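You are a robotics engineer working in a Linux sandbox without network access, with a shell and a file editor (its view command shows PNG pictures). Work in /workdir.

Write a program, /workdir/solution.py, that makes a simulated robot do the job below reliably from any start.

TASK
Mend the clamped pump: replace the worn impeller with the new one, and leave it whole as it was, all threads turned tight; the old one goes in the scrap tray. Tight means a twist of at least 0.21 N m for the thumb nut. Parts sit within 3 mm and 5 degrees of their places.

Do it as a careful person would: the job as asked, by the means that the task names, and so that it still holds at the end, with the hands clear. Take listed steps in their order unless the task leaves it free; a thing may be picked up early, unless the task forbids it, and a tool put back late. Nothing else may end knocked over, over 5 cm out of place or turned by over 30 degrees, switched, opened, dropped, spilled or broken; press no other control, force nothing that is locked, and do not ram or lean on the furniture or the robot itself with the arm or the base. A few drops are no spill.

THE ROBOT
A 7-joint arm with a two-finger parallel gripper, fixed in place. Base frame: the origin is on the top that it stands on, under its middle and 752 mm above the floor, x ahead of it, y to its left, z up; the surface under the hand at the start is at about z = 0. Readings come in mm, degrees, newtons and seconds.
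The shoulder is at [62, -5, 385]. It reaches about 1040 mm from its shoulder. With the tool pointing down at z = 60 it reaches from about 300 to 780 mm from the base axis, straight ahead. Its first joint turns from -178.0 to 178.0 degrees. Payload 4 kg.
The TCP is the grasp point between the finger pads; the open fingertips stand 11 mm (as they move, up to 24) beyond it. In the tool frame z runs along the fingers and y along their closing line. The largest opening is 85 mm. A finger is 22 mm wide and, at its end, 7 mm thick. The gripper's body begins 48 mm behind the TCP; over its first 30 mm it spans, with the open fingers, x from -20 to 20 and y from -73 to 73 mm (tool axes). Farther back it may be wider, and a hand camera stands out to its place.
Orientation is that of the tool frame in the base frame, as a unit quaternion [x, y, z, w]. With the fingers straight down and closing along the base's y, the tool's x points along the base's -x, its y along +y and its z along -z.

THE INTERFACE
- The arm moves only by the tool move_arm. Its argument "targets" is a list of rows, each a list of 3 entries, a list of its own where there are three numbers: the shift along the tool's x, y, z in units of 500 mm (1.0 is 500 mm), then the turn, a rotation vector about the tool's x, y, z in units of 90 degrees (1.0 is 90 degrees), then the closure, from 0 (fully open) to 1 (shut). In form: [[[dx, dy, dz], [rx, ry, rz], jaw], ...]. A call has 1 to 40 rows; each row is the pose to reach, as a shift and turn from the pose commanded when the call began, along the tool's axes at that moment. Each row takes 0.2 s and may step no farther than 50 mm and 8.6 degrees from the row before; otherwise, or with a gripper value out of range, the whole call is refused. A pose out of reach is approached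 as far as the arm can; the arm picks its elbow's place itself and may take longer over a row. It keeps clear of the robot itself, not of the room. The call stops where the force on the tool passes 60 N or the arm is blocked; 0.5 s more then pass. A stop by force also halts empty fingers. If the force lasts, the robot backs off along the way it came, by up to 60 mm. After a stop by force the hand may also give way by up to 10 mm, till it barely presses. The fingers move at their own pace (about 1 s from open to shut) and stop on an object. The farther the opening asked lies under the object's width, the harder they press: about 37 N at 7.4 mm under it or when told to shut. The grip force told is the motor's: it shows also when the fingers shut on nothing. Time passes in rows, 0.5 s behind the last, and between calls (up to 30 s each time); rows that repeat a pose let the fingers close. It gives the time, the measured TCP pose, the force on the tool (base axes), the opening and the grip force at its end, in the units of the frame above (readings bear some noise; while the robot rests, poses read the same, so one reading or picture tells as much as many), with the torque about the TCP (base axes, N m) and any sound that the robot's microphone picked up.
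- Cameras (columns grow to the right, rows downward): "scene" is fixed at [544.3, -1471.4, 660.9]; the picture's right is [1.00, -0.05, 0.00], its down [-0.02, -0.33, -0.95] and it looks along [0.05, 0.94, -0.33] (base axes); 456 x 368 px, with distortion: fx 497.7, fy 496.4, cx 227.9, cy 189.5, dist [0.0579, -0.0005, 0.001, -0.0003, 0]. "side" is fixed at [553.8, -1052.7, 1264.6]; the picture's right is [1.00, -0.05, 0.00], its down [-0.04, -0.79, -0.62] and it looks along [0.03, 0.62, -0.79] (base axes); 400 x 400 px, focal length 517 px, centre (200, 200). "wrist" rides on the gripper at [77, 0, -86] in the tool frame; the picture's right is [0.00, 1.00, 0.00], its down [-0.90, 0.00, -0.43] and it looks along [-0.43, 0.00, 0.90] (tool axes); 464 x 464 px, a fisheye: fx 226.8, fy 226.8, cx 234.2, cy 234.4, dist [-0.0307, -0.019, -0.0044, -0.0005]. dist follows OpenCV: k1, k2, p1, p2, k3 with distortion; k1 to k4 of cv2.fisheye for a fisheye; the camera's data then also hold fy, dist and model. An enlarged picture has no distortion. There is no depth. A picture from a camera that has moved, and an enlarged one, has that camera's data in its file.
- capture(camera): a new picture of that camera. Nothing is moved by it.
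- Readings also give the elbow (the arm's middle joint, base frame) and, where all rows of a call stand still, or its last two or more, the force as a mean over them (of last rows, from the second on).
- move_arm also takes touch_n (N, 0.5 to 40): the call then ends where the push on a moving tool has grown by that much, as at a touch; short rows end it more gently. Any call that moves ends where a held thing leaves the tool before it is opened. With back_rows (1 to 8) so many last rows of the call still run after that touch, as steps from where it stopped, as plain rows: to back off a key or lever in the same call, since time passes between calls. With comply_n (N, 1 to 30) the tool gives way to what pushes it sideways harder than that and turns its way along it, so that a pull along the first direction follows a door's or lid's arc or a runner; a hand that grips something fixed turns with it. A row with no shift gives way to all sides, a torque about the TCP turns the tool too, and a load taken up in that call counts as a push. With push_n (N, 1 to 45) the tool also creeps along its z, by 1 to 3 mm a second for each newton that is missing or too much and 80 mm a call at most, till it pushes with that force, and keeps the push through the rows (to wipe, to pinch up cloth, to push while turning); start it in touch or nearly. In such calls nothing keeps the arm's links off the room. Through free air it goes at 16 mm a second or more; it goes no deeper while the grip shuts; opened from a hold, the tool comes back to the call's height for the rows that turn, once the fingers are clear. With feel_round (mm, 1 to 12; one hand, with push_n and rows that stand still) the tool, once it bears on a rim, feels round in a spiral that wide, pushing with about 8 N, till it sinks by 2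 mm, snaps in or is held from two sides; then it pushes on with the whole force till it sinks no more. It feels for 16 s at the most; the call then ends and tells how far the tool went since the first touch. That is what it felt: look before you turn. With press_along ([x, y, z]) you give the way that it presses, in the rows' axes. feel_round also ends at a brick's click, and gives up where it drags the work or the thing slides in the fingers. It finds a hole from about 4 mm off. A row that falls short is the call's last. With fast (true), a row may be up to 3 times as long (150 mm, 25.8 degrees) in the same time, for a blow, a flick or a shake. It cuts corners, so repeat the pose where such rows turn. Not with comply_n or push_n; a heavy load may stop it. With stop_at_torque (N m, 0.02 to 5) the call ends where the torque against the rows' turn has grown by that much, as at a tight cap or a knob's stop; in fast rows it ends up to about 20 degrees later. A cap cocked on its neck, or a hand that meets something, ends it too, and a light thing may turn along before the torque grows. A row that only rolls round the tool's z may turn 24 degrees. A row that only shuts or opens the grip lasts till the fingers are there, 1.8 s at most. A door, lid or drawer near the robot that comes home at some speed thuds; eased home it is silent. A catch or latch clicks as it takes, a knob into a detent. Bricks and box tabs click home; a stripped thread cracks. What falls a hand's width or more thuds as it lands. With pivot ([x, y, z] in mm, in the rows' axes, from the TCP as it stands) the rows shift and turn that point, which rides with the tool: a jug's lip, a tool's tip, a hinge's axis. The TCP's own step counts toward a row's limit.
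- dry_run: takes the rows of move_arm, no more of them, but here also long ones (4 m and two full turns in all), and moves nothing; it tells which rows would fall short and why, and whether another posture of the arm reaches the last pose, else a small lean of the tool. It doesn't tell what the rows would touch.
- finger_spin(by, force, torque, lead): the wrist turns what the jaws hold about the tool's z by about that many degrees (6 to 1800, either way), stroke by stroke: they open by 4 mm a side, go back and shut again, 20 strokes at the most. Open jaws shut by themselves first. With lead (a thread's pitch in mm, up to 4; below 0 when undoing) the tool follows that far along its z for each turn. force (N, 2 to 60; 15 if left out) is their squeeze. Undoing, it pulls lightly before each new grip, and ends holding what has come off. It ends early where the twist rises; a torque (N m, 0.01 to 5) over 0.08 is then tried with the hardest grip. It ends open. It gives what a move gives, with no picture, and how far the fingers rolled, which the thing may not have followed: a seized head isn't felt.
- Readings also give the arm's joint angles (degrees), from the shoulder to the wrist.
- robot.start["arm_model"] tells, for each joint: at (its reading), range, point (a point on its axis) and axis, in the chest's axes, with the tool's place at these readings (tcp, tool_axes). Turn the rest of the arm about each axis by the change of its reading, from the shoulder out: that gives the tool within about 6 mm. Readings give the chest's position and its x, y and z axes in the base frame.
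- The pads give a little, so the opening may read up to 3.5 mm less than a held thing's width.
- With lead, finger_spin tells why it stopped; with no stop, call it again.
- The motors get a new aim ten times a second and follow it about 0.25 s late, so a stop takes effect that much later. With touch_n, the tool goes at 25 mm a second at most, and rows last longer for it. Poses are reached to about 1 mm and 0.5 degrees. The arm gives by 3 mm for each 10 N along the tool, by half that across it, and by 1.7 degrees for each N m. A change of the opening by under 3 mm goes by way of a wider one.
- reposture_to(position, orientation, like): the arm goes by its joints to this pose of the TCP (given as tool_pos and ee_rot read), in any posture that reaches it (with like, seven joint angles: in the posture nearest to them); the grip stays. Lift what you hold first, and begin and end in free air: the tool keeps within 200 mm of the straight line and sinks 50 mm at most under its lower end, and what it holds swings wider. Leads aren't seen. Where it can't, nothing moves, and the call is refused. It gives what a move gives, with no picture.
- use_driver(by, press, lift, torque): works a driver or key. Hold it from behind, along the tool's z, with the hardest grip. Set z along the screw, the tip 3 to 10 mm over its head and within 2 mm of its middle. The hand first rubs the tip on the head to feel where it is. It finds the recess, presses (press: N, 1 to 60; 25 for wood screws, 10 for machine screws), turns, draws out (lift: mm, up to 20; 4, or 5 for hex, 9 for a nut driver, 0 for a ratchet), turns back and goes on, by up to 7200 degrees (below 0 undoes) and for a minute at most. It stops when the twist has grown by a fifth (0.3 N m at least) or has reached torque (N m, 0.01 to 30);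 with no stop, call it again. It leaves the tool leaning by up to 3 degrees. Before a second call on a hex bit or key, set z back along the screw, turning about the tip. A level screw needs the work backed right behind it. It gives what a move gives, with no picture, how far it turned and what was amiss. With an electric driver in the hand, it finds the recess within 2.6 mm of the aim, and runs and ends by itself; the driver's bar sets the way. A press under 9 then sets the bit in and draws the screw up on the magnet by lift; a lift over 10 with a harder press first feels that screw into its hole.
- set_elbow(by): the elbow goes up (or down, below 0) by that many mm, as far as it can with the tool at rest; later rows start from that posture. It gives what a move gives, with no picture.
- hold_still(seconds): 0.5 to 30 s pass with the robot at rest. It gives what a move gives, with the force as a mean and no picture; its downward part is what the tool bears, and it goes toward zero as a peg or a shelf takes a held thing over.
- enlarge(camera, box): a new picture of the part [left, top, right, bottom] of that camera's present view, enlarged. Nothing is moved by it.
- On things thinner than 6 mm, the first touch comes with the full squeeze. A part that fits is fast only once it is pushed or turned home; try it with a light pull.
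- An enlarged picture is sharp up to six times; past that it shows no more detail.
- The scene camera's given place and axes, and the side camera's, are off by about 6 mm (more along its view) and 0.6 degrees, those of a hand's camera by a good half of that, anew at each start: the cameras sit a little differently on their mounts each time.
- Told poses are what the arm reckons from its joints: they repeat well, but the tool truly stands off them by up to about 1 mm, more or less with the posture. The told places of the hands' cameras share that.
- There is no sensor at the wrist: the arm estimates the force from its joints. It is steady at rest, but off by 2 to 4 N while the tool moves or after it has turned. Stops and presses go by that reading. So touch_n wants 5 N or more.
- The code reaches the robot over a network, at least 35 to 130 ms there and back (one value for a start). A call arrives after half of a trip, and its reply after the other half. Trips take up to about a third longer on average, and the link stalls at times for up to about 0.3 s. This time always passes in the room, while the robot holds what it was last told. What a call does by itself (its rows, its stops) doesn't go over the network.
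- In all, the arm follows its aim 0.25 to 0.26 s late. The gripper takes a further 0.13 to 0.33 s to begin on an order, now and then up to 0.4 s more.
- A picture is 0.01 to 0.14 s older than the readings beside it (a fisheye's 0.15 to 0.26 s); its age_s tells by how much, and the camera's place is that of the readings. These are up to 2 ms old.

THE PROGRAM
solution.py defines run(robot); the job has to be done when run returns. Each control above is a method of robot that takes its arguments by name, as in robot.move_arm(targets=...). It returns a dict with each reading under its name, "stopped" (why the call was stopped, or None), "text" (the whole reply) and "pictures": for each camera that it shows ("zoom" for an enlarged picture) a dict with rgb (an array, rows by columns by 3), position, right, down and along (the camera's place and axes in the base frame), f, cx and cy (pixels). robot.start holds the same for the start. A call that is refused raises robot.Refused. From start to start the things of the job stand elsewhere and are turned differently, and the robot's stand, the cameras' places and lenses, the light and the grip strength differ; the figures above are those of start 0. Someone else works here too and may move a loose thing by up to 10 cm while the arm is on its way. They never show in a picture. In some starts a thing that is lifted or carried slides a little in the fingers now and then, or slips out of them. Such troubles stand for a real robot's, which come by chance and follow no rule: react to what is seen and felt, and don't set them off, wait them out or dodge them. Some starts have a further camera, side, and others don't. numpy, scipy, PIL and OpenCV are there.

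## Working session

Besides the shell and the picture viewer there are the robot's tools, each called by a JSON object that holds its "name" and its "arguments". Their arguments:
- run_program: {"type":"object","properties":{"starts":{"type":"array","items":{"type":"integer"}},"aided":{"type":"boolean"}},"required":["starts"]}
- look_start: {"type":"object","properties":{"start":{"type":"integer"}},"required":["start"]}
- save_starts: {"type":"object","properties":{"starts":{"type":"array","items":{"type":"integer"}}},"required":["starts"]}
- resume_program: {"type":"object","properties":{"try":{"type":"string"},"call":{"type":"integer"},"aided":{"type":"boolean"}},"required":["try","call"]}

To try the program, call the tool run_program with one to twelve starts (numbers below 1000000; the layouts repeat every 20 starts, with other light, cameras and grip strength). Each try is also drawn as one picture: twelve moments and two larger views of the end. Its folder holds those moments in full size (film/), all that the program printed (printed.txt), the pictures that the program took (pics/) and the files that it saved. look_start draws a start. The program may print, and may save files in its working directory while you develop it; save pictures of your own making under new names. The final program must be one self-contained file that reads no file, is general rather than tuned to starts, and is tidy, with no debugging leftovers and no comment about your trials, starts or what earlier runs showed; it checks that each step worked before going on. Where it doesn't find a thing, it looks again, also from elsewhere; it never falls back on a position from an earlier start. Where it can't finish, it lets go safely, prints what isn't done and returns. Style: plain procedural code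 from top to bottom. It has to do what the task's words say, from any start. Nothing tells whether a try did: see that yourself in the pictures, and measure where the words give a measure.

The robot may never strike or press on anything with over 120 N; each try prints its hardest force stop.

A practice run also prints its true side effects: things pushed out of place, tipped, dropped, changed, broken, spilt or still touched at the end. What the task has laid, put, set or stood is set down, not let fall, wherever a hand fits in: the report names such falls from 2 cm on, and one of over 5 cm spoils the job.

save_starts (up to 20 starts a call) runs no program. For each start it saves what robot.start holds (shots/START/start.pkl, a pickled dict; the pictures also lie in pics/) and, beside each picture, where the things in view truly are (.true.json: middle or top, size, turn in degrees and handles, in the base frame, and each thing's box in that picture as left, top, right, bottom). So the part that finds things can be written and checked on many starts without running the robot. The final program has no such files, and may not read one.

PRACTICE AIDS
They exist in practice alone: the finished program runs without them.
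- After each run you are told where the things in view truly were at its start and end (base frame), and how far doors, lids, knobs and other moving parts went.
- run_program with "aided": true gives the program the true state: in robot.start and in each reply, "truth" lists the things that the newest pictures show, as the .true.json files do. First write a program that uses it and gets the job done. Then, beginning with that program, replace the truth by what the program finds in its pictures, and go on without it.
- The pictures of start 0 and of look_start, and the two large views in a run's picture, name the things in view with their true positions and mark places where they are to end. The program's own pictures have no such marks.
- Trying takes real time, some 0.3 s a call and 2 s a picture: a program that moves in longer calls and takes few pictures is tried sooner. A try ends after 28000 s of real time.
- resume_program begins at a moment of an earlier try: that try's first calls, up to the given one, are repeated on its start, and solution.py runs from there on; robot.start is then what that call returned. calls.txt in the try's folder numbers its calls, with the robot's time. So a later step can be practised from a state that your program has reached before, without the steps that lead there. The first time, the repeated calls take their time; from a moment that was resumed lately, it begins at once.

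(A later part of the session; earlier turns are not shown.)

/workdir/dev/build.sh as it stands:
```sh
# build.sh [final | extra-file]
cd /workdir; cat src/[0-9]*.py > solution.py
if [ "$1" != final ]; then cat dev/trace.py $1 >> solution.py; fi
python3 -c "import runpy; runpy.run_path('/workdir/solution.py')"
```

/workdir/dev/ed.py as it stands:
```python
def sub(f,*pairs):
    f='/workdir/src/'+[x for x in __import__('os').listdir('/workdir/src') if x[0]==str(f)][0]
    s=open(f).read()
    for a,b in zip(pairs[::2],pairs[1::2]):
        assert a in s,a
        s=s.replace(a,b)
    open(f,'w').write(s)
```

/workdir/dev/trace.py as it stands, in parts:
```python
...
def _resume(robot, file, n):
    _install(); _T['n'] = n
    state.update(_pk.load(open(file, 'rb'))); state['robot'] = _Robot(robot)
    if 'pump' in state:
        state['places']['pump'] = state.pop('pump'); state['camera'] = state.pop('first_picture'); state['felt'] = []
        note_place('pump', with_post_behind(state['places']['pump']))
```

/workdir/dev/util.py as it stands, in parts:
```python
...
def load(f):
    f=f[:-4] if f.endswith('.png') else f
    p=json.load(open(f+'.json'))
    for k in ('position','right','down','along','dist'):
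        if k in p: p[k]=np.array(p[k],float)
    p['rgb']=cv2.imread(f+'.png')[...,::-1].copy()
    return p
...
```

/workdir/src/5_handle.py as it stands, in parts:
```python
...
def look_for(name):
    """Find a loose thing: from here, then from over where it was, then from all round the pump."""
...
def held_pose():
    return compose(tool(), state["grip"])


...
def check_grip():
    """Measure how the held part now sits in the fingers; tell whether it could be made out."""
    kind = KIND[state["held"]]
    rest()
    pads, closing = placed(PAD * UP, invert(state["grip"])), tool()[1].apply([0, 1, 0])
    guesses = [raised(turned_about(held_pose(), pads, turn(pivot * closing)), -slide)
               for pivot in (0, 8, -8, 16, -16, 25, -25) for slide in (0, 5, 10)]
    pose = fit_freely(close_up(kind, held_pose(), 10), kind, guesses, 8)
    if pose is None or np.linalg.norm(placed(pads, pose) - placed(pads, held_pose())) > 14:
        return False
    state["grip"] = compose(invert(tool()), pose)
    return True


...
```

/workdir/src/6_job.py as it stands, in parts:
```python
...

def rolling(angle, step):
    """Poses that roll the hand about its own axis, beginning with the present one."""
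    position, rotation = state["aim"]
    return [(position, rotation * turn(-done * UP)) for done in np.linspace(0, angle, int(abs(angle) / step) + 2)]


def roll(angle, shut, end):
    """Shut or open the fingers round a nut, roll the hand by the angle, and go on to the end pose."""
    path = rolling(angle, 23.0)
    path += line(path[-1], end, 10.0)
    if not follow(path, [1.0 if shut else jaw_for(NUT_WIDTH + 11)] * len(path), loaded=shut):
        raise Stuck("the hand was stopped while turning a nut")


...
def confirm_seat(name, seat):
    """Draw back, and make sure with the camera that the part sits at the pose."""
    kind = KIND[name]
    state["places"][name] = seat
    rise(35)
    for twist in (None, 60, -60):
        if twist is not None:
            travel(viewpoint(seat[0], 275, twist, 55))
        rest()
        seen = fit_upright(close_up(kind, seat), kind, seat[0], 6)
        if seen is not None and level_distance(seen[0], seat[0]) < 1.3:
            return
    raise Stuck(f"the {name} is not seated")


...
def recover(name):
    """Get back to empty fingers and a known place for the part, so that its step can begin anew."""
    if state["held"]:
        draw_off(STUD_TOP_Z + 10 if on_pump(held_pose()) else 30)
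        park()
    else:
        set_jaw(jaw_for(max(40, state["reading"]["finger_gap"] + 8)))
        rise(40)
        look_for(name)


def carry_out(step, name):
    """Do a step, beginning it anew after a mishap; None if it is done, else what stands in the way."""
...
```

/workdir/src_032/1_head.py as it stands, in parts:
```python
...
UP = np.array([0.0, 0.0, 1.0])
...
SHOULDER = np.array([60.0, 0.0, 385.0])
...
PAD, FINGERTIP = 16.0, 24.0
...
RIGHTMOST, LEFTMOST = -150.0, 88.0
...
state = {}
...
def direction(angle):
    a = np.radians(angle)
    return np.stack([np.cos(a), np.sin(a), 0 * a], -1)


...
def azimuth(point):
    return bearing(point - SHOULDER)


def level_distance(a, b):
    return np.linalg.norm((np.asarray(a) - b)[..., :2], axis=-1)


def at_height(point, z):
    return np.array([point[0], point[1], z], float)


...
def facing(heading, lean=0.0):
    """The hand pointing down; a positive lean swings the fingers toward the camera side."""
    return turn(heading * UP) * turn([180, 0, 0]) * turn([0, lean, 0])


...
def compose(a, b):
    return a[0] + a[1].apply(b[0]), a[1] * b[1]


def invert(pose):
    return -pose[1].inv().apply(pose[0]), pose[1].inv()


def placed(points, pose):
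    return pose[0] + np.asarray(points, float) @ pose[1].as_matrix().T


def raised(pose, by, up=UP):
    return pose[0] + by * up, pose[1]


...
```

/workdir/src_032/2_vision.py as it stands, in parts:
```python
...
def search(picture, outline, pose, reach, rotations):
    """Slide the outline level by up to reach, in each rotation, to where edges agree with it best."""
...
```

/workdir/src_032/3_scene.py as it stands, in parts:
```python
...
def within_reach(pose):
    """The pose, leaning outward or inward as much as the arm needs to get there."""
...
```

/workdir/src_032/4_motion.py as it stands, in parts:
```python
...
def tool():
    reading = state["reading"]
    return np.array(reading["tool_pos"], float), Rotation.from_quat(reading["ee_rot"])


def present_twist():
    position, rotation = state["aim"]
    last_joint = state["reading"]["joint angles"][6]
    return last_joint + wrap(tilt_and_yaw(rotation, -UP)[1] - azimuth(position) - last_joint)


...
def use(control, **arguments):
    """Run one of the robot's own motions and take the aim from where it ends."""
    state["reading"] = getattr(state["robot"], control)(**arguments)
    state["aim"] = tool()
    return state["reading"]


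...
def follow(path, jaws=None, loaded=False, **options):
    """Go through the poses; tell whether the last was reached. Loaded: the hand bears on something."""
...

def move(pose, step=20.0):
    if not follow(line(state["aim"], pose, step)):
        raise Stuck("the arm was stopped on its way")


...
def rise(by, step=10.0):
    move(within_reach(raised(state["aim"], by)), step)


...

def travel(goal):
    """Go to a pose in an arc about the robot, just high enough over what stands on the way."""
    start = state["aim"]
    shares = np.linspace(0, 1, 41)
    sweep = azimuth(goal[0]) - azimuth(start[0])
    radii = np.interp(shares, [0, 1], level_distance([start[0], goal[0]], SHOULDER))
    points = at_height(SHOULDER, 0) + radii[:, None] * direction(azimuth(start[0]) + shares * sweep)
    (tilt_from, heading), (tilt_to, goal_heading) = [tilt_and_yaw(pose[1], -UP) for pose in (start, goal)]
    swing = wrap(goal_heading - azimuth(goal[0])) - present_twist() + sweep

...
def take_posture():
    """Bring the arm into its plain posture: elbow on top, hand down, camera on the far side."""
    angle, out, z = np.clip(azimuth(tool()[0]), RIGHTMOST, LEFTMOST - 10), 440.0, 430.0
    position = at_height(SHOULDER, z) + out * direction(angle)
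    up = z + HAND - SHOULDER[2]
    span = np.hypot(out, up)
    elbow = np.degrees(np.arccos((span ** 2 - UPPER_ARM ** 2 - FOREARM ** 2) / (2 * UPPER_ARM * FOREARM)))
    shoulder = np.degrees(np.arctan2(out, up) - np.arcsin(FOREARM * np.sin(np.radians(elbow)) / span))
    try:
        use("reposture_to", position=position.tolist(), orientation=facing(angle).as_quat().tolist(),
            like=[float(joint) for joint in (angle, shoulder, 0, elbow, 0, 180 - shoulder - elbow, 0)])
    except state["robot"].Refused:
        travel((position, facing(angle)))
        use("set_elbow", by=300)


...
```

```bash
cd /workdir && cat > dev/joints.py <<'E'
import sys,re,glob,numpy as np
for run in sys.argv[1:]:
  for f in sorted(glob.glob(f'/workdir/runs/{run}_*/log.txt')):
    out=[];Q=[]
    for l in open(f):
        m=re.search(r'^   (#\d+) (\w+).*<d (\S+) t(\S+),(\S+)>.* q\[([^\]]*)\] ez(\d+)',l)
        if m and int(m[1][1:])>4:
            q=[int(x) for x in m[6].split(',')]; Q.append(q+[int(m[7])])
            if q[5]<15 or abs(q[4])>95: out.append(f"{m[1]} t{m[4]},{m[5]} {q} ez{m[7]}")
    if out:
        Q=np.array(Q); print(f.split('/')[-2],len(out),'min',Q.min(0),'max',Q.max(0)); print('    '+'\n    '.join(out[:40:4]))
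E
python3 dev/joints.py 031 032 033 036 037; grep -n "def fit_upright" -A25 src/2_vision.py
```

```text
031_start11 29 min [-129   17  -86   33  -60  -32 -119  480] max [-43  77  87 141  65  92  93 787]
    #203 t-19.7,2.6 [-94, 42, 6, 135, 14, -18, -14] ez696
    #208 t-20.1,2.5 [-94, 48, 6, 134, 13, -22, -14] ez667
    #212 t-20.0,2.6 [-94, 52, 7, 132, 13, -24, -14] ez644
    #216 t-19.5,3.3 [-100, 24, -2, 130, 15, 6, -17] ez768
    #226 t-19.6,2.7 [-93, 48, 7, 134, 14, -22, -14] ez668
    #230 t-18.0,3.4 [-96, 41, 8, 141, 15, -21, -15] ez703
    #235 t-18.0,3.4 [-96, 40, 8, 141, 15, -20, -15] ez704
    #242 t-0.2,-0.1 [-104, 47, -4, 122, 14, 11, -13] ez671
031_start21 7 min [ -67    7  -93   41  -61  -14 -120  476] max [ 28  78  92 141  67  88  91 802]
    #163 t-0.4,0.9 [8, 38, -7, 140, 50, 6, -65] ez719
    #169 t-0.6,0.2 [24, 49, 14, 141, 50, -14, -65] ez657
031_start22 3 min [ -37   10  -89   37  -56   12 -124  479] max [ 61  77  87 121  64  84 102 799]
    #168 t0.1,0.1 [-12, 50, -9, 120, 35, 12, 83] ez655
031_start23 2 min [-109   16  -81   29  -62    6 -118  489] max [-34  76  80 127  66  99  96 789]
    #155 t-0.7,-0.1 [-50, 48, -5, 127, 44, 6, -44] ez665
031_start26 7 min [ -66   12  -89   61  -61  -13 -122  527] max [ 28  71  94 141  66  93 107 796]
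    #142 t-0.3,1.0 [8, 37, -7, 140, 49, 6, -64] ez721
    #148 t-0.1,0.6 [23, 49, 13, 141, 48, -13, -63] ez659
031_start27 2 min [  -9   13  -87   61  -61   -1 -121  528] max [ 82  70  89 132  65  90 105 796]
    #158 t0.3,-0.2 [74, 48, 1, 132, 60, -1, -60] ez666
031_start28 5 min [ -22   12  -87   39  -59   -2 -118  473] max [ 82  78  87 132  65  89  90 797]
    #134 t0.8,-0.1 [60, 40, -18, 132, 51, 14, -50] ez710
    #139 t0.8,0.0 [61, 40, -17, 132, 50, 14, -50] ez711
031_start29 7 min [ -20   13  -89   71  -61   -7 -119  546] max [ 80  68  94 136  65  86  95 795]
    #138 t0.2,-0.1 [53, 39, -14, 135, 50, 11, -65] ez715
    #144 t0.5,-0.3 [69, 48, 7, 136, 51, -7, -66] ez665
031_start30 4 min [  16   14  -92   34  -61   13 -119  484] max [108  76  90 118  66  91  99 792]
    #164 t0.0,0.0 [49, 50, 3, 118, -12, 13, 11] ez655
031_start32 7 min [ -21   10  -87   59  -61  -13 -121  533] max [ 68  70  89 139  64  92 100 799]
    #149 t0.2,-0.3 [45, 38, -9, 139, 59, 7, -59] ez719
    #155 t0.1,-0.2 [63, 49, 15, 139, 55, -13, -56] ez660
031_start35 10 min [ -64   11  -84   27  -58    3 -115  459] max [ 17  80  78 129  66  96  92 799]
    #164 t0.0,0.0 [-5, 46, -10, 123, 31, 14, -60] ez679
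    #168 t-0.0,-0.1 [-5, 46, -10, 123, 32, 14, -60] ez680
    #177 t0.0,-0.5 [4, 48, -3, 129, 49, 3, -48] ez665
032_start40 5 min [ -60    7  -74   34  -52    3 -117  478] max [ 16  78  70 129  58  96 101 803]
    #157 t0.3,-0.4 [-3, 40, -13, 129, 34, 14, -33] ez710
    #162 t-0.1,-0.5 [-2, 40, -11, 129, 33, 14, -33] ez710
032_start41 5 min [ -66    8  -89   41  -60  -15 -122  472] max [ 28  78  93 141  65  89  95 802]
    #156 t-1.0,2.6 [0, 39, -19, 140, 63, 14, -64] ez714
    #161 t-0.8,2.7 [0, 39, -19, 139, 65, 13, -65] ez712
032_start43 8 min [-110    6  -75   29  -52   -1 -117  442] max [-36  82  67 126  61 100 100 803]
    #154 t-0.5,-0.4 [-50, 49, -5, 126, 36, 6, -35] ez664
    #178 t-29.7,-0.3 [-89, 61, 1, 90, 22, -1, -22] ez589
032_start44 6 min [ -60    8  -76   33  -51    1 -118  488] max [ 15  76  69 130  60  94  93 802]
    #165 t-0.5,-0.0 [-2, 39, -11, 129, 32, 14, -32] ez711
    #172 t-0.2,-1.3 [-1, 39, -10, 130, 32, 12, -31] ez713
032_start46 2 min [ -70    9  -91   32  -61  -15 -134  433] max [ 29  84  93 140  70  91  92 801]
    #175 t-1.1,3.0 [29, 50, 19, 140, 70, -15, -70] ez654
032_start47 4 min [ -14    7  -88   61  -61    0 -123  529] max [ 83  70  90 132  66  92 100 802]
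    #163 t0.2,-0.0 [73, 48, 1, 132, 55, 0, -54] ez666
032_start48 2 min [ -16    8  -91   39  -61   -1 -125  471] max [ 82  78  89 132  68  89  96 802]
    #155 t0.5,0.3 [73, 48, 0, 132, 58, -1, -58] ez667
032_start49 7 min [ -18    6  -89   71  -61  -14 -123  544] max [ 80  68  93 138  66  88  94 803]
    #152 t0.0,0.4 [53, 39, -18, 138, 64, 12, -64] ez714
    #158 t-0.2,0.1 [79, 49, 17, 138, 66, -14, -66] ez658
032_start50 2 min [   8    7  -90   33  -62   13 -133  483] max [108  77  91 118  66  92  90 802]
    #174 t0.1,0.2 [44, 50, -4, 117, 12, 13, -11] ez655
032_start51 7 min [-129   11  -86   33  -61    1 -130  473] max [-43  78  88 122  66  91 100 798]
    #252 t-9.1,-4.0 [-114, 43, -15, 121, 24, 10, 13] ez695
    #257 t-9.4,-3.5 [-108, 51, -8, 120, 24, 1, 11] ez652
033_start52 7 min [ -24    7  -91   58  -60  -17 -127  501] max [ 68  75  88 141  67  87 103 803]
    #167 t-0.8,0.3 [44, 38, -12, 140, 63, 9, -64] ez719
    #173 t-0.5,0.2 [67, 50, 19, 141, 59, -17, -59] ez654
033_start53 2 min [ -10    6  -82   59  -52    5 -117  528] max [ 73  71  74 129  66  95  94 803]
    #159 t0.4,-0.3 [60, 48, -7, 129, 66, 5, -65] ez664
033_start54 10 min [ -24    6  -92   69  -61  -15 -123  494] max [ 68  76  90 141  68  88  86 804]
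    #143 t-0.5,0.5 [46, 38, -8, 140, 55, 6, -55] ez719
    #149 t0.1,0.4 [63, 49, 15, 141, 53, -15, -52] ez658
    #164 t0.3,-0.2 [27, 50, -11, 122, 48, 12, -53] ez654
033_start55 2 min [ -61    6  -81   34  -60    5 -118  482] max [ 27  77  81 129  66  97 105 803]
    #159 t0.0,-0.9 [2, 48, -6, 129, 66, 5, -66] ez665
033_start56 2 min [ -11    7  -89   70  -62   -6 -131  516] max [ 82  73  90 133  76  92 101 803]
    #161 t0.9,-0.3 [78, 48, 7, 133, 76, -6, -77] ez666
033_start57 2 min [ -22    8  -86   44  -58    8 -116  528] max [ 67  71  78 124  69  96  94 802]
    #161 t0.4,-0.3 [52, 49, -8, 124, 42, 9, -41] ez662
033_start58 2 min [ -17    7  -94   43  -61    1 -119  476] max [ 82  78  89 132  70  94 100 803]
    #165 t-0.0,-0.3 [73, 48, -1, 132, 58, 1, -58] ez666
033_start59 7 min [ -68    8  -91   71  -61  -10 -133  530] max [ 32  71  90 137  68  95  93 802]
    #179 t0.1,0.0 [12, 38, -14, 136, 55, 11, -55] ez715
    #185 t0.3,-0.4 [32, 49, 12, 137, 57, -10, -57] ez662
033_start60 2 min [ -63    7  -82   33  -60    4 -122  478] max [ 18  78  81 129  65  96  93 802]
    #163 t0.4,-0.2 [3, 48, -4, 129, 42, 4, -42] ez665
033_start61 7 min [ -67    7  -90   41  -60  -12 -122  473] max [ 28  78  92 140  67  92  92 802]
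    #161 t-0.4,3.1 [0, 39, -18, 139, 58, 12, -58] ez715
    #167 t-0.8,2.7 [25, 49, 14, 140, 62, -12, -62] ez659
033_start62 3 min [ -37    6  -94   34  -59   11 -122  479] max [ 61  77  92 121  66  91 105 803]
    #173 t-0.3,-0.1 [-11, 50, -8, 120, 32, 12, 85] ez656
033_start63 2 min [-110    6  -74   29  -52    8 -117  490] max [-36  76  67 126  61 100  97 803]
    #160 t-0.0,-0.4 [-52, 49, -7, 126, 45, 8, -44] ez662
036_start1004 2 min [ -66    6  -85   34  -57    3 -115  480] max [ 17  77  77 129  68  95 101 803]
    #161 t-0.1,-0.6 [4, 48, -3, 129, 44, 3, -44] ez666
036_start1006 7 min [ -75    7  -96   60  -61  -14 -134  494] max [ 28  76  94 141  69  89  92 802]
    #189 t-1.1,2.9 [1, 39, -18, 140, 62, 13, -62] ez714
    #195 t-0.9,2.4 [26, 50, 16, 141, 62, -14, -63] ez657
036_start1007 5 min [ -17    7  -94   58  -61    0 -119  503] max [ 82  74  89 132  70  90 103 803]
    #162 t0.3,0.0 [60, 40, -17, 132, 47, 14, -47] ez710
    #167 t0.2,0.1 [61, 40, -16, 132, 47, 14, -46] ez710
036_start1008 7 min [ -15    8  -93   39  -61    0 -132  478] max [ 82  78  90 132  70  96  92 802]
    #160 t0.1,-0.1 [61, 39, -16, 132, 46, 14, -45] ez711
    #166 t0.4,0.2 [73, 48, 0, 132, 49, 0, -48] ez667
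036_start1009 7 min [ -24    9  -97   74  -61  -13 -120  502] max [ 79  75  93 138  70  92  93 801]
    #150 t-0.4,-0.1 [58, 38, -12, 138, 56, 9, -56] ez716
    #156 t0.2,-0.0 [78, 49, 14, 138, 58, -13, -59] ez660
036_start1010 2 min [  17    7  -93   33  -61   13 -135  483] max [108  77  91 118  69  92 100 803]
    #198 t0.1,0.0 [45, 50, -3, 117, 11, 13, -11] ez654
036_start1011 26 min [-129   11  -95   33  -60  -24 -130  375] max [-31  92  87 141  70  95 112 797]
    #205 t-0.0,-0.3 [-71, 46, -4, 128, 23, 7, -22] ez679
    #236 t-19.7,2.7 [-102, 48, -6, 133, -10, -21, 11] ez667
    #240 t-19.7,2.7 [-102, 52, -6, 131, -10, -23, 11] ez644
    #244 t-18.2,3.6 [-107, 41, -8, 141, -14, -21, 15] ez703
    #249 t-5.0,0.6 [-102, 48, 0, 126, -16, 1, 16] ez665
    #256 t0.0,0.2 [-98, 49, 4, 122, -16, 10, 15] ez659
    #273 t0.0,0.0 [-67, 46, 1, 128, -5, 7, 5] ez680
036_start1012 7 min [ -24    7  -92   58  -61  -14 -126  501] max [ 68  75  89 140  68  92 100 803]
    #162 t-0.2,0.2 [47, 37, -8, 140, 58, 6, -59] ez720
    #168 t-0.5,0.5 [64, 49, 15, 140, 57, -14, -57] ez659
036_start1013 2 min [ -12    8  -88   59  -58    3 -116  507] max [ 74  74  82 129  67  94  97 802]
    #167 t0.8,-0.0 [62, 48, -4, 129, 48, 3, -47] ez665
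036_start1014 9 min [ -25    5  -96   69  -61  -13 -126  478] max [ 68  78  90 140  71  92  94 804]
    #143 t-0.9,0.3 [46, 38, -9, 140, 57, 7, -58] ez719
    #149 t-0.8,0.5 [64, 49, 15, 140, 55, -13, -55] ez658
    #159 t-0.1,-0.1 [26, 50, -12, 122, 49, 12, -54] ez654
036_start1015 2 min [ -63    7  -82   33  -62    4 -126  490] max [ 18  76  83 128  65  94  98 803]
    #178 t0.2,0.0 [3, 48, -4, 128, 42, 4, -41] ez665
037_start1016 2 min [ -12    8  -88   70  -61   -3 -134  531] max [ 82  70  89 132  74  91  93 802]
    #154 t0.5,-0.3 [76, 48, 4, 132, 74, -3, -74] ez666
037_start1017 2 min [ -14    8  -81   44  -62   10 -123  531] max [ 68  70  83 124  64  97  94 802]
    #157 t0.4,-0.2 [51, 49, -9, 124, 45, 10, -44] ez661
037_start1018 7 min [ -13    9  -90   57  -61   -2 -133  518] max [ 82  72  90 133  67  90  90 801]
    #151 t0.3,-0.2 [60, 40, -17, 132, 50, 14, -50] ez711
    #157 t0.8,-0.4 [75, 48, 2, 133, 54, -2, -54] ez667
037_start1019 7 min [ -68    7  -94   71  -61   -9 -135  532] max [ 32  70  90 137  69  97  87 803]
    #150 t-0.1,0.1 [14, 38, -12, 136, 52, 10, -52] ez715
    #156 t0.4,-0.4 [28, 48, 9, 137, 52, -9, -52] ez664
037_start1020 7 min [ -62    7  -81   33  -52    3 -118  483] max [ 15  77  69 129  63  96  98 802]
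    #205 t-0.1,-0.2 [-2, 40, -11, 128, 28, 14, -28] ez710
    #211 t0.0,-0.6 [5, 48, -2, 129, 30, 3, -30] ez666
037_start1021 2 min [ -69    9  -98   41  -61   16 -122  467] max [ 28  79  93 140 111  92  89 801]
    #156 t-0.5,2.4 [-3, 52, -23, 140, 111, 19, -110] ez644
037_start1022 26 min [ -35    7 -101   32  -61  -33 -175  466] max [ 61  79  95 143 123  95  92 803]
    #217 t2.8,-18.9 [-12, 42, 0, 143, 16, -24, 3] ez697
    #222 t1.9,-19.8 [-9, 49, 2, 142, 12, -31, 4] ez662
    #226 t1.9,-19.8 [-8, 53, 2, 140, 12, -33, 4] ez637
    #232 t-2.9,-10.5 [-28, 47, -37, 140, 111, 31, -112] ez676
    #236 t-2.6,-10.0 [-29, 59, -38, 139, 123, 40, -120] ez603
    #242 t-0.2,-0.3 [-5, 44, -2, 130, 17, 5, -17] ez685
    #246 t0.2,0.2 [-5, 49, -1, 130, 17, 2, -17] ez662
037_start1023 50 min [-135    6  -84   31  -51 -101 -176  409] max [-37  86  99 125 155  94 103 803]
    #212 t0.2,-0.5 [-54, 49, -10, 125, 50, 9, -48] ez662
    #369 t-47.2,-35.9 [-110, 71, -8, 113, 50, -56, 10] ez520
    #374 t-47.3,-36.3 [-108, 74, -8, 108, 49, -55, 9] ez502
    #378 t-47.0,-36.0 [-106, 75, -9, 105, 47, -53, 8] ez492
    #399 t-30.3,-23.2 [-118, 57, -11, 107, 81, -24, -18] ez613
    #404 t-30.4,-23.1 [-114, 64, -11, 101, 75, -23, -14] ez571
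    #408 t18.8,20.9 [-70, 81, 49, 37, 152, -91, -132] ez444
    #413 t-39.9,0.6 [-118, 63, -38, 118, 149, 42, -129] ez580
    #419 t0.2,0.1 [-80, 57, 25, 73, 155, -56, -62] ez613
    #424 t0.1,-0.1 [-53, 62, 98, 82, 117, -101, -133] ez578
037_start1030 3 min [  17    7  -96   33  -61   13 -119  484] max [108  76  91 118  69  93  95 803]
    #177 t0.1,0.0 [45, 50, -3, 117, 11, 13, -10] ez654
037_start1031 32 min [-129   11  -86   28  -62  -59 -138  415] max [ -7  86  89 135  64 101 105 797]
    #191 t-19.6,2.7 [-99, 42, 0, 135, 0, -17, 1] ez697
    #196 t-19.8,2.6 [-98, 48, 1, 133, 2, -21, -2] ez669
    #200 t-19.8,3.1 [-97, 49, 2, 132, 2, -21, -2] ez660
    #289 t-47.7,-14.9 [-45, 69, 4, 117, -22, -54, -8] ez535
    #307 t-47.0,-17.4 [-46, 66, 5, 122, -16, -56, -2] ez553
    #320 t-25.0,-16.5 [-59, 56, -1, 111, 0, -17, 1] ez622
    #341 t-29.3,-40.2 [-102, 71, -32, 123, 19, -40, 45] ez525
    #346 t-29.2,-40.2 [-80, 67, -7, 119, 34, -50, 12] ez553
037_start1035 6 min [ -66    6  -86   28  -59    3 -115  440] max [ 18  83  79 129  68  95 103 803]
    #159 t0.0,-0.2 [-3, 40, -12, 129, 32, 14, -31] ez710
    #165 t0.0,-0.9 [-2, 39, -11, 129, 31, 13, -30] ez712
270:def fit_upright(picture, kind, place, reach):
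271-    """The pose of a part that stands upright near the place and at its height, or None."""
272-    pose = search(picture, OUTLINE[kind], (place, UNTURNED), reach, yawed(UNTURNED, kind))
273-    pose, quality = refine(picture, OUTLINE[kind], pose, np.array([3, 3, 0.5, 0.2, 0.2, 5]))
274-    if (quality < 0.55 or abs(pose[0][2] - place[2]) > 5 or tilt_angle(pose[1]) > 4
275-            or fit_underside(picture, kind, pose)[1] > quality):
276-        return None
277-    eye, top = picture["position"], OUTLINE[kind][:, 2].max() * UP
278-    ray = placed(top, pose) - eye
279-    return eye + ray * (place[2] + top[2] - eye[2]) / ray[2] - top, turn(tilt_and_yaw(pose[1])[1] * UP)
280-
281-
282-def fit_freely(picture, kind, guesses, reach):
283-    """The pose of a part that shows one of its faces and lies near one of the guesses, or None."""
284-    best = None, 0.5
285-    for guess in guesses:
286-        pose = search(picture, OUTLINE[kind], guess, reach, yawed(guess[1], kind, 12))
287-        top = refine(picture, OUTLINE[kind], pose, np.array([3, 3, 3, 4, 4, 4]))
288-        best = max(best, top, fit_underside(picture, kind, guess), key=lambda fit: fit[1])
289-        if best[1] > 0.7:
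290-            break
291-    return best[0]
292-
293-
294-# ---------------------------------------------------------------- fitting silhouettes to pictures
295-
```

```bash
cd /workdir && ls runs/037_start1023/state_*; sed -n 412,417p runs/037_start1023/calls.txt; python3 - <<'E'
import pickle,glob
for f in sorted(glob.glob('shots/*/start.pkl'))[:24]:
    s=pickle.load(open(f,'rb')); print(f,s['joint angles'],s['tool_pos'])
E
cat > dev/res.py <<'E'
def run(robot):
    _resume(robot, '/workdir/runs/037_start1023/state_421.pkl', 415)
    state['reading']=robot.start; state['aim']=tool()
    take_posture()
E
bash dev/build.sh dev/res.py
```

```text
runs/037_start1023/state_0.pkl
runs/037_start1023/state_127.pkl
runs/037_start1023/state_133.pkl
runs/037_start1023/state_164.pkl
runs/037_start1023/state_172.pkl
runs/037_start1023/state_186.pkl
runs/037_start1023/state_19.pkl
runs/037_start1023/state_198.pkl
runs/037_start1023/state_201.pkl
runs/037_start1023/state_217.pkl
runs/037_start1023/state_254.pkl
runs/037_start1023/state_278.pkl
runs/037_start1023/state_29.pkl
runs/037_start1023/state_313.pkl
runs/037_start1023/state_329.pkl
runs/037_start1023/state_339.pkl
runs/037_start1023/state_366.pkl
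runs/037_start1023/state_421.pkl
runs/037_start1023/state_431.pkl
runs/037_start1023/state_49.pkl
runs/037_start1023/state_93.pkl
412 856.5 s move_arm
413 857.9 s move_arm
414 862.1 s move_arm
415 862.8 s move_arm
416 862.9 s capture
417 863.5 s enlarge
shots/0/start.pkl [17.8, 26.3, 46.9, 76.4, -19.0, 85.2, -152.3] [524.7, -88.2, 422.0]
shots/1/start.pkl [-36.6, 24.9, -68.2, 86.1, 23.4, 84.5, 148.0] [455.8, 60.0, 432.0]
shots/10/start.pkl [76.6, 6.2, -0.4, 89.9, 0.0, 83.8, 103.0] [139.3, 349.1, 459.9]
shots/11/start.pkl [-110.7, 11.1, 3.6, 80.5, -0.7, 88.5, -65.8] [-96.4, -363.8, 479.7]
shots/12/start.pkl [-113.2, -29.5, -71.5, 92.2, -28.0, 97.0, -139.4] [376.5, 0.4, 474.0]
shots/13/start.pkl [24.5, 14.7, -19.7, 80.9, 4.9, 85.2, 135.9] [378.4, 261.1, 457.3]
shots/14/start.pkl [122.1, -39.6, 80.8, 83.4, 39.9, 100.9, 145.0] [459.0, -36.8, 467.4]
shots/15/start.pkl [-114.9, -29.5, -71.6, 92.6, -28.0, 96.5, -137.6] [376.0, -9.9, 471.5]
shots/16/start.pkl [44.1, 10.0, 1.9, 77.2, -0.4, 92.8, 137.7] [344.6, 263.4, 504.8]
shots/17/start.pkl [46.1, 33.6, 97.9, 79.4, -34.3, 103.2, -135.5] [457.4, -47.8, 490.4]
shots/18/start.pkl [69.5, 17.8, -3.3, 81.3, 0.9, 81.0, 107.1] [194.6, 416.6, 426.6]
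shots/19/start.pkl [-3.4, 7.8, 26.7, 86.7, -3.5, 86.3, -149.9] [394.6, -161.1, 471.1]
shots/2/start.pkl [-52.2, 30.7, -91.2, 83.4, 31.1, 96.2, 144.7] [431.0, 12.2, 478.0]
shots/3/start.pkl [-101.9, 11.0, 3.7, 92.4, -0.7, 76.6, -74.2] [-38.3, -374.3, 415.4]
shots/4/start.pkl [-29.4, 24.8, -66.6, 86.7, 22.9, 83.4, 142.1] [447.6, 104.3, 426.0]
shots/5/start.pkl [89.0, 11.8, -22.0, 85.9, 4.4, 83.1, 68.7] [-52.3, 372.4, 450.6]
shots/6/start.pkl [-44.8, 14.5, 4.8, 83.5, -1.2, 81.9, -130.4] [338.5, -311.4, 438.4]
shots/7/start.pkl [-15.2, 2.2, -38.4, 86.7, 1.2, 91.7, 156.7] [355.8, 120.4, 505.0]
shots/8/start.pkl [-41.5, 23.5, -67.4, 80.8, 21.5, 89.7, 155.7] [459.5, 20.3, 464.8]
shots/9/start.pkl [31.4, 13.7, -9.5, 75.4, 2.3, 91.0, 139.3] [381.8, 256.3, 490.1]
```

{"name": "resume_program", "arguments": {"try": "037_start1023", "call": 415, "aided": true}}

```text
start 1023: the program ran to its end; ended at 874 s after 1 calls; force stops 0; side effects: none; picture: runs/038_start1023/film.png
truly, at the start (base frame, mm): new impeller middle [237.0, -763.0, 12.0], turned -156.0 degrees; strainer cover middle [265.0, -570.0, 196.0], turned -90.0 degrees; thumb nut middle [265.0, -516.0, 212.0], turned -90.0 degrees; thumb nut middle [265.0, -624.0, 212.0], turned -90.0 degrees; scrap tray top [300.0, -250.0, 4.0], turned -90.0 degrees; scrap tray middle [300.0, -250.0, 18.0], turned -90.0 degrees; submersible pump middle [622.0, -281.0, 140.0], turned -86.0 degrees
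truly, at the end (base frame, mm): new impeller middle [265.0, -570.0, 184.0], turned -150.0 degrees; strainer cover middle [265.0, -571.0, 196.0], turned -90.0 degrees; thumb nut middle [265.0, -516.0, 212.0], turned -81.0 degrees; thumb nut middle [49.0, -591.0, 14.0], turned -1.0 degrees; worn impeller middle [302.0, -251.0, 16.0], turned -61.0 degrees; scrap tray top [300.0, -250.0, 4.0], turned -90.0 degrees
   #416 repost0 t=873.5 ([44.3 -439.2 429.8] <d -92.3 t0.1,0.1>) F[-2.1 -0.6 0.7] Tz-0.23 g42.1/0 q[-90, 18, 2, 81, -1, 82, 1] ez785
```

```bash
cd /workdir && python3 - <<'E'
import re,glob,numpy as np
R=[]
for f in sorted(glob.glob('runs/0[23]*/log.txt')):
    if f<'runs/026': continue
    for l in open(f):
        m=re.match(r'= grip \(\[(\S+) (\S+) (\S+)\] <(\w) (\S+) t(\S+),(\S+)>',l)
        if m:
            R.append(float(m[2]))
            if abs(float(m[2]))>1.5 or m[4]=='u': print(f,l[:260].strip())
print(len(R),np.percentile(np.abs(R),[50,90,99]))
E
grep -n "refine pic409" runs/037_start1023/log.txt | head; grep -n "def fit_underside" -A14 src/2_vision.py
```

```text
runs/037_start1023/log.txt = grip ([-10.7 3.7 20.8] <u -0.6 t1.4,50.1>) part ([29.5 -585.6 70.0] <d -46.0 t-16.9,-14.2>) [('thumb nut', [265.0, -516.0, 212.0], -81.0, 0), ('thumb nut', [39.0, -590.0, 66.0], -19.0, 24)]
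499 [0.4 0.7 1. ]
687:  . refine pic409 nut (([40.4 -592.0 57.1] <u -46.1 t-15.8,-12.1>) 0.50)
688:  . refine pic409 ? (([36.8 -599.7 58.7] <u -47.3 t-21.9,-9.5>) 0.44)
689:  . refine pic409 nut (([32.2 -583.7 52.8] <u -46.1 t-17.5,-13.8>) 0.54)
690:  . refine pic409 ? (([33.4 -590.2 55.2] <u -46.0 t-16.9,-14.2>) 0.73)
261:def fit_underside(picture, kind, guess):
262-    """The pose and the quality of the fit, if the part near the guess is in truth turned over."""
263-    if kind not in UNDERSIDE:
264-        return guess, 0.0
265-    pose = search(picture, UNDERSIDE[kind], guess, 6, yawed(guess[1], kind))
266-    pose, quality = refine(picture, UNDERSIDE[kind], pose, np.array([3, 3, 3, 4, 4, 4]))
267-    return turned_over(kind, pose), quality
268-
269-
270-def fit_upright(picture, kind, place, reach):
271-    """The pose of a part that stands upright near the place and at its height, or None."""
272-    pose = search(picture, OUTLINE[kind], (place, UNTURNED), reach, yawed(UNTURNED, kind))
273-    pose, quality = refine(picture, OUTLINE[kind], pose, np.array([3, 3, 0.5, 0.2, 0.2, 5]))
274-    if (quality < 0.55 or abs(pose[0][2] - place[2]) > 5 or tilt_angle(pose[1]) > 4
275-            or fit_underside(picture, kind, pose)[1] > quality):
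```

```bash
cd /workdir/dev && python3 - <<'E'
from ed import sub
sub(5, """    if pose is None or np.linalg.norm(placed(pads, pose) - placed(pads, held_pose())) > 14:
        return False
    state["grip"] = compose(invert(tool()), pose)
    return True
""", """    if pose is None:
        return False
    grip = compose(invert(tool()), pose)
    if abs(grip[0][1]) > 2.5 or np.linalg.norm(placed(pads, grip) - PAD * UP) > 14:
        return False
    state["grip"] = grip
    return True
""")
sub(6, "level_distance(seen[0], seat[0]) < 1.3", "level_distance(seen[0], seat[0]) < 2.2",
"""        rise(40)
        look_for(name)
""", """        travel(within_reach(raised(state["aim"], 40)))
        look_for(name)
""")
sub(4, '''def travel(goal):
    """Go to a pose in an arc''', '''def swing_to(goal):
    """Go to a pose in an arc''',
'''    """Bring the arm into its plain posture: elbow on top, hand down, camera on the far side."""
    angle, out, z = np.clip(azimuth(tool()[0]), RIGHTMOST, LEFTMOST - 10), 440.0, 430.0
    position = at_height(SHOULDER, z) + out * direction(angle)
''', '''    """High over the bench, take the plain posture: elbow on top, hand down, camera on the far side."""
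    angle, out, z = np.clip(azimuth(tool()[0]), RIGHTMOST, LEFTMOST - 10), 440.0, 430.0
    position = at_height(SHOULDER, z) + out * direction(angle)
    if tool()[0][2] < z - 50:
        last_joint = state["reading"]["joint angles"][6]
        unwound = facing(angle + present_twist() - last_joint)
        follow(rolling(-last_joint / 6, 8.0))
        swing_to((position, unwound))
''',
'''        travel((position, facing(angle)))
        use("set_elbow", by=300)
''', '''        swing_to((position, facing(angle)))
        use("set_elbow", by=300)


def travel(goal):
    """Go to a pose, by way of the plain posture if the wrist has turned over or is near its end."""
    forearm_roll, bend, hand_roll = state["reading"]["joint angles"][4:]
    if abs(forearm_roll) > 100 or bend < -65 or abs(hand_roll) > 165:
        take_posture()
    swing_to(goal)
''')
s=open('/workdir/src/6_job.py').read()
i=s.index('def rolling('); j=s.index('def roll(')
fn=s[i:j]
open('/workdir/src/6_job.py','w').write(s[:i]+s[j:])
sub(4,'def move(pose', fn+'def move(pose')
E
cd .. && cat > dev/res.py <<'E'
def run(robot):
    _resume(robot, '/workdir/runs/037_start1023/state_421.pkl', 421)
    import contextlib
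    with open('log.txt', 'w', buffering=1) as f, contextlib.redirect_stdout(f):
        try:
            recover('second nut'); print(carry_out(screw_on,'second nut'))
        except Exception:
            import traceback; print('FAILED', traceback.format_exc())
E
bash dev/build.sh dev/res.py
```

```text
(no output)
```

{"name": "resume_program", "arguments": {"try": "037_start1023", "call": 421, "aided": true}}

```text
start 1023: the program ran to its end; ended at 1105 s after 93 calls; force stops 0; side effects: none; picture: runs/039_start1023/film.png
truly, at the start (base frame, mm): new impeller middle [237.0, -763.0, 12.0], turned -156.0 degrees; strainer cover middle [265.0, -570.0, 196.0], turned -90.0 degrees; thumb nut middle [265.0, -516.0, 212.0], turned -90.0 degrees; thumb nut middle [265.0, -624.0, 212.0], turned -90.0 degrees; scrap tray top [300.0, -250.0, 4.0], turned -90.0 degrees; scrap tray middle [300.0, -250.0, 18.0], turned -90.0 degrees; submersible pump middle [622.0, -281.0, 140.0], turned -86.0 degrees
truly, at the end (base frame, mm): strainer cover middle [265.0, -571.0, 196.0], turned -90.0 degrees; thumb nut middle [265.0, -516.0, 212.0], turned -81.0 degrees; thumb nut middle [265.0, -624.0, 212.0], turned 53.0 degrees; worn impeller middle [302.0, -251.0, 16.0], turned -61.0 degrees; scrap tray top [300.0, -250.0, 4.0], turned -90.0 degrees; leaflet middle [585.0, -745.0, 133.0], turned -93.0 degrees
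```

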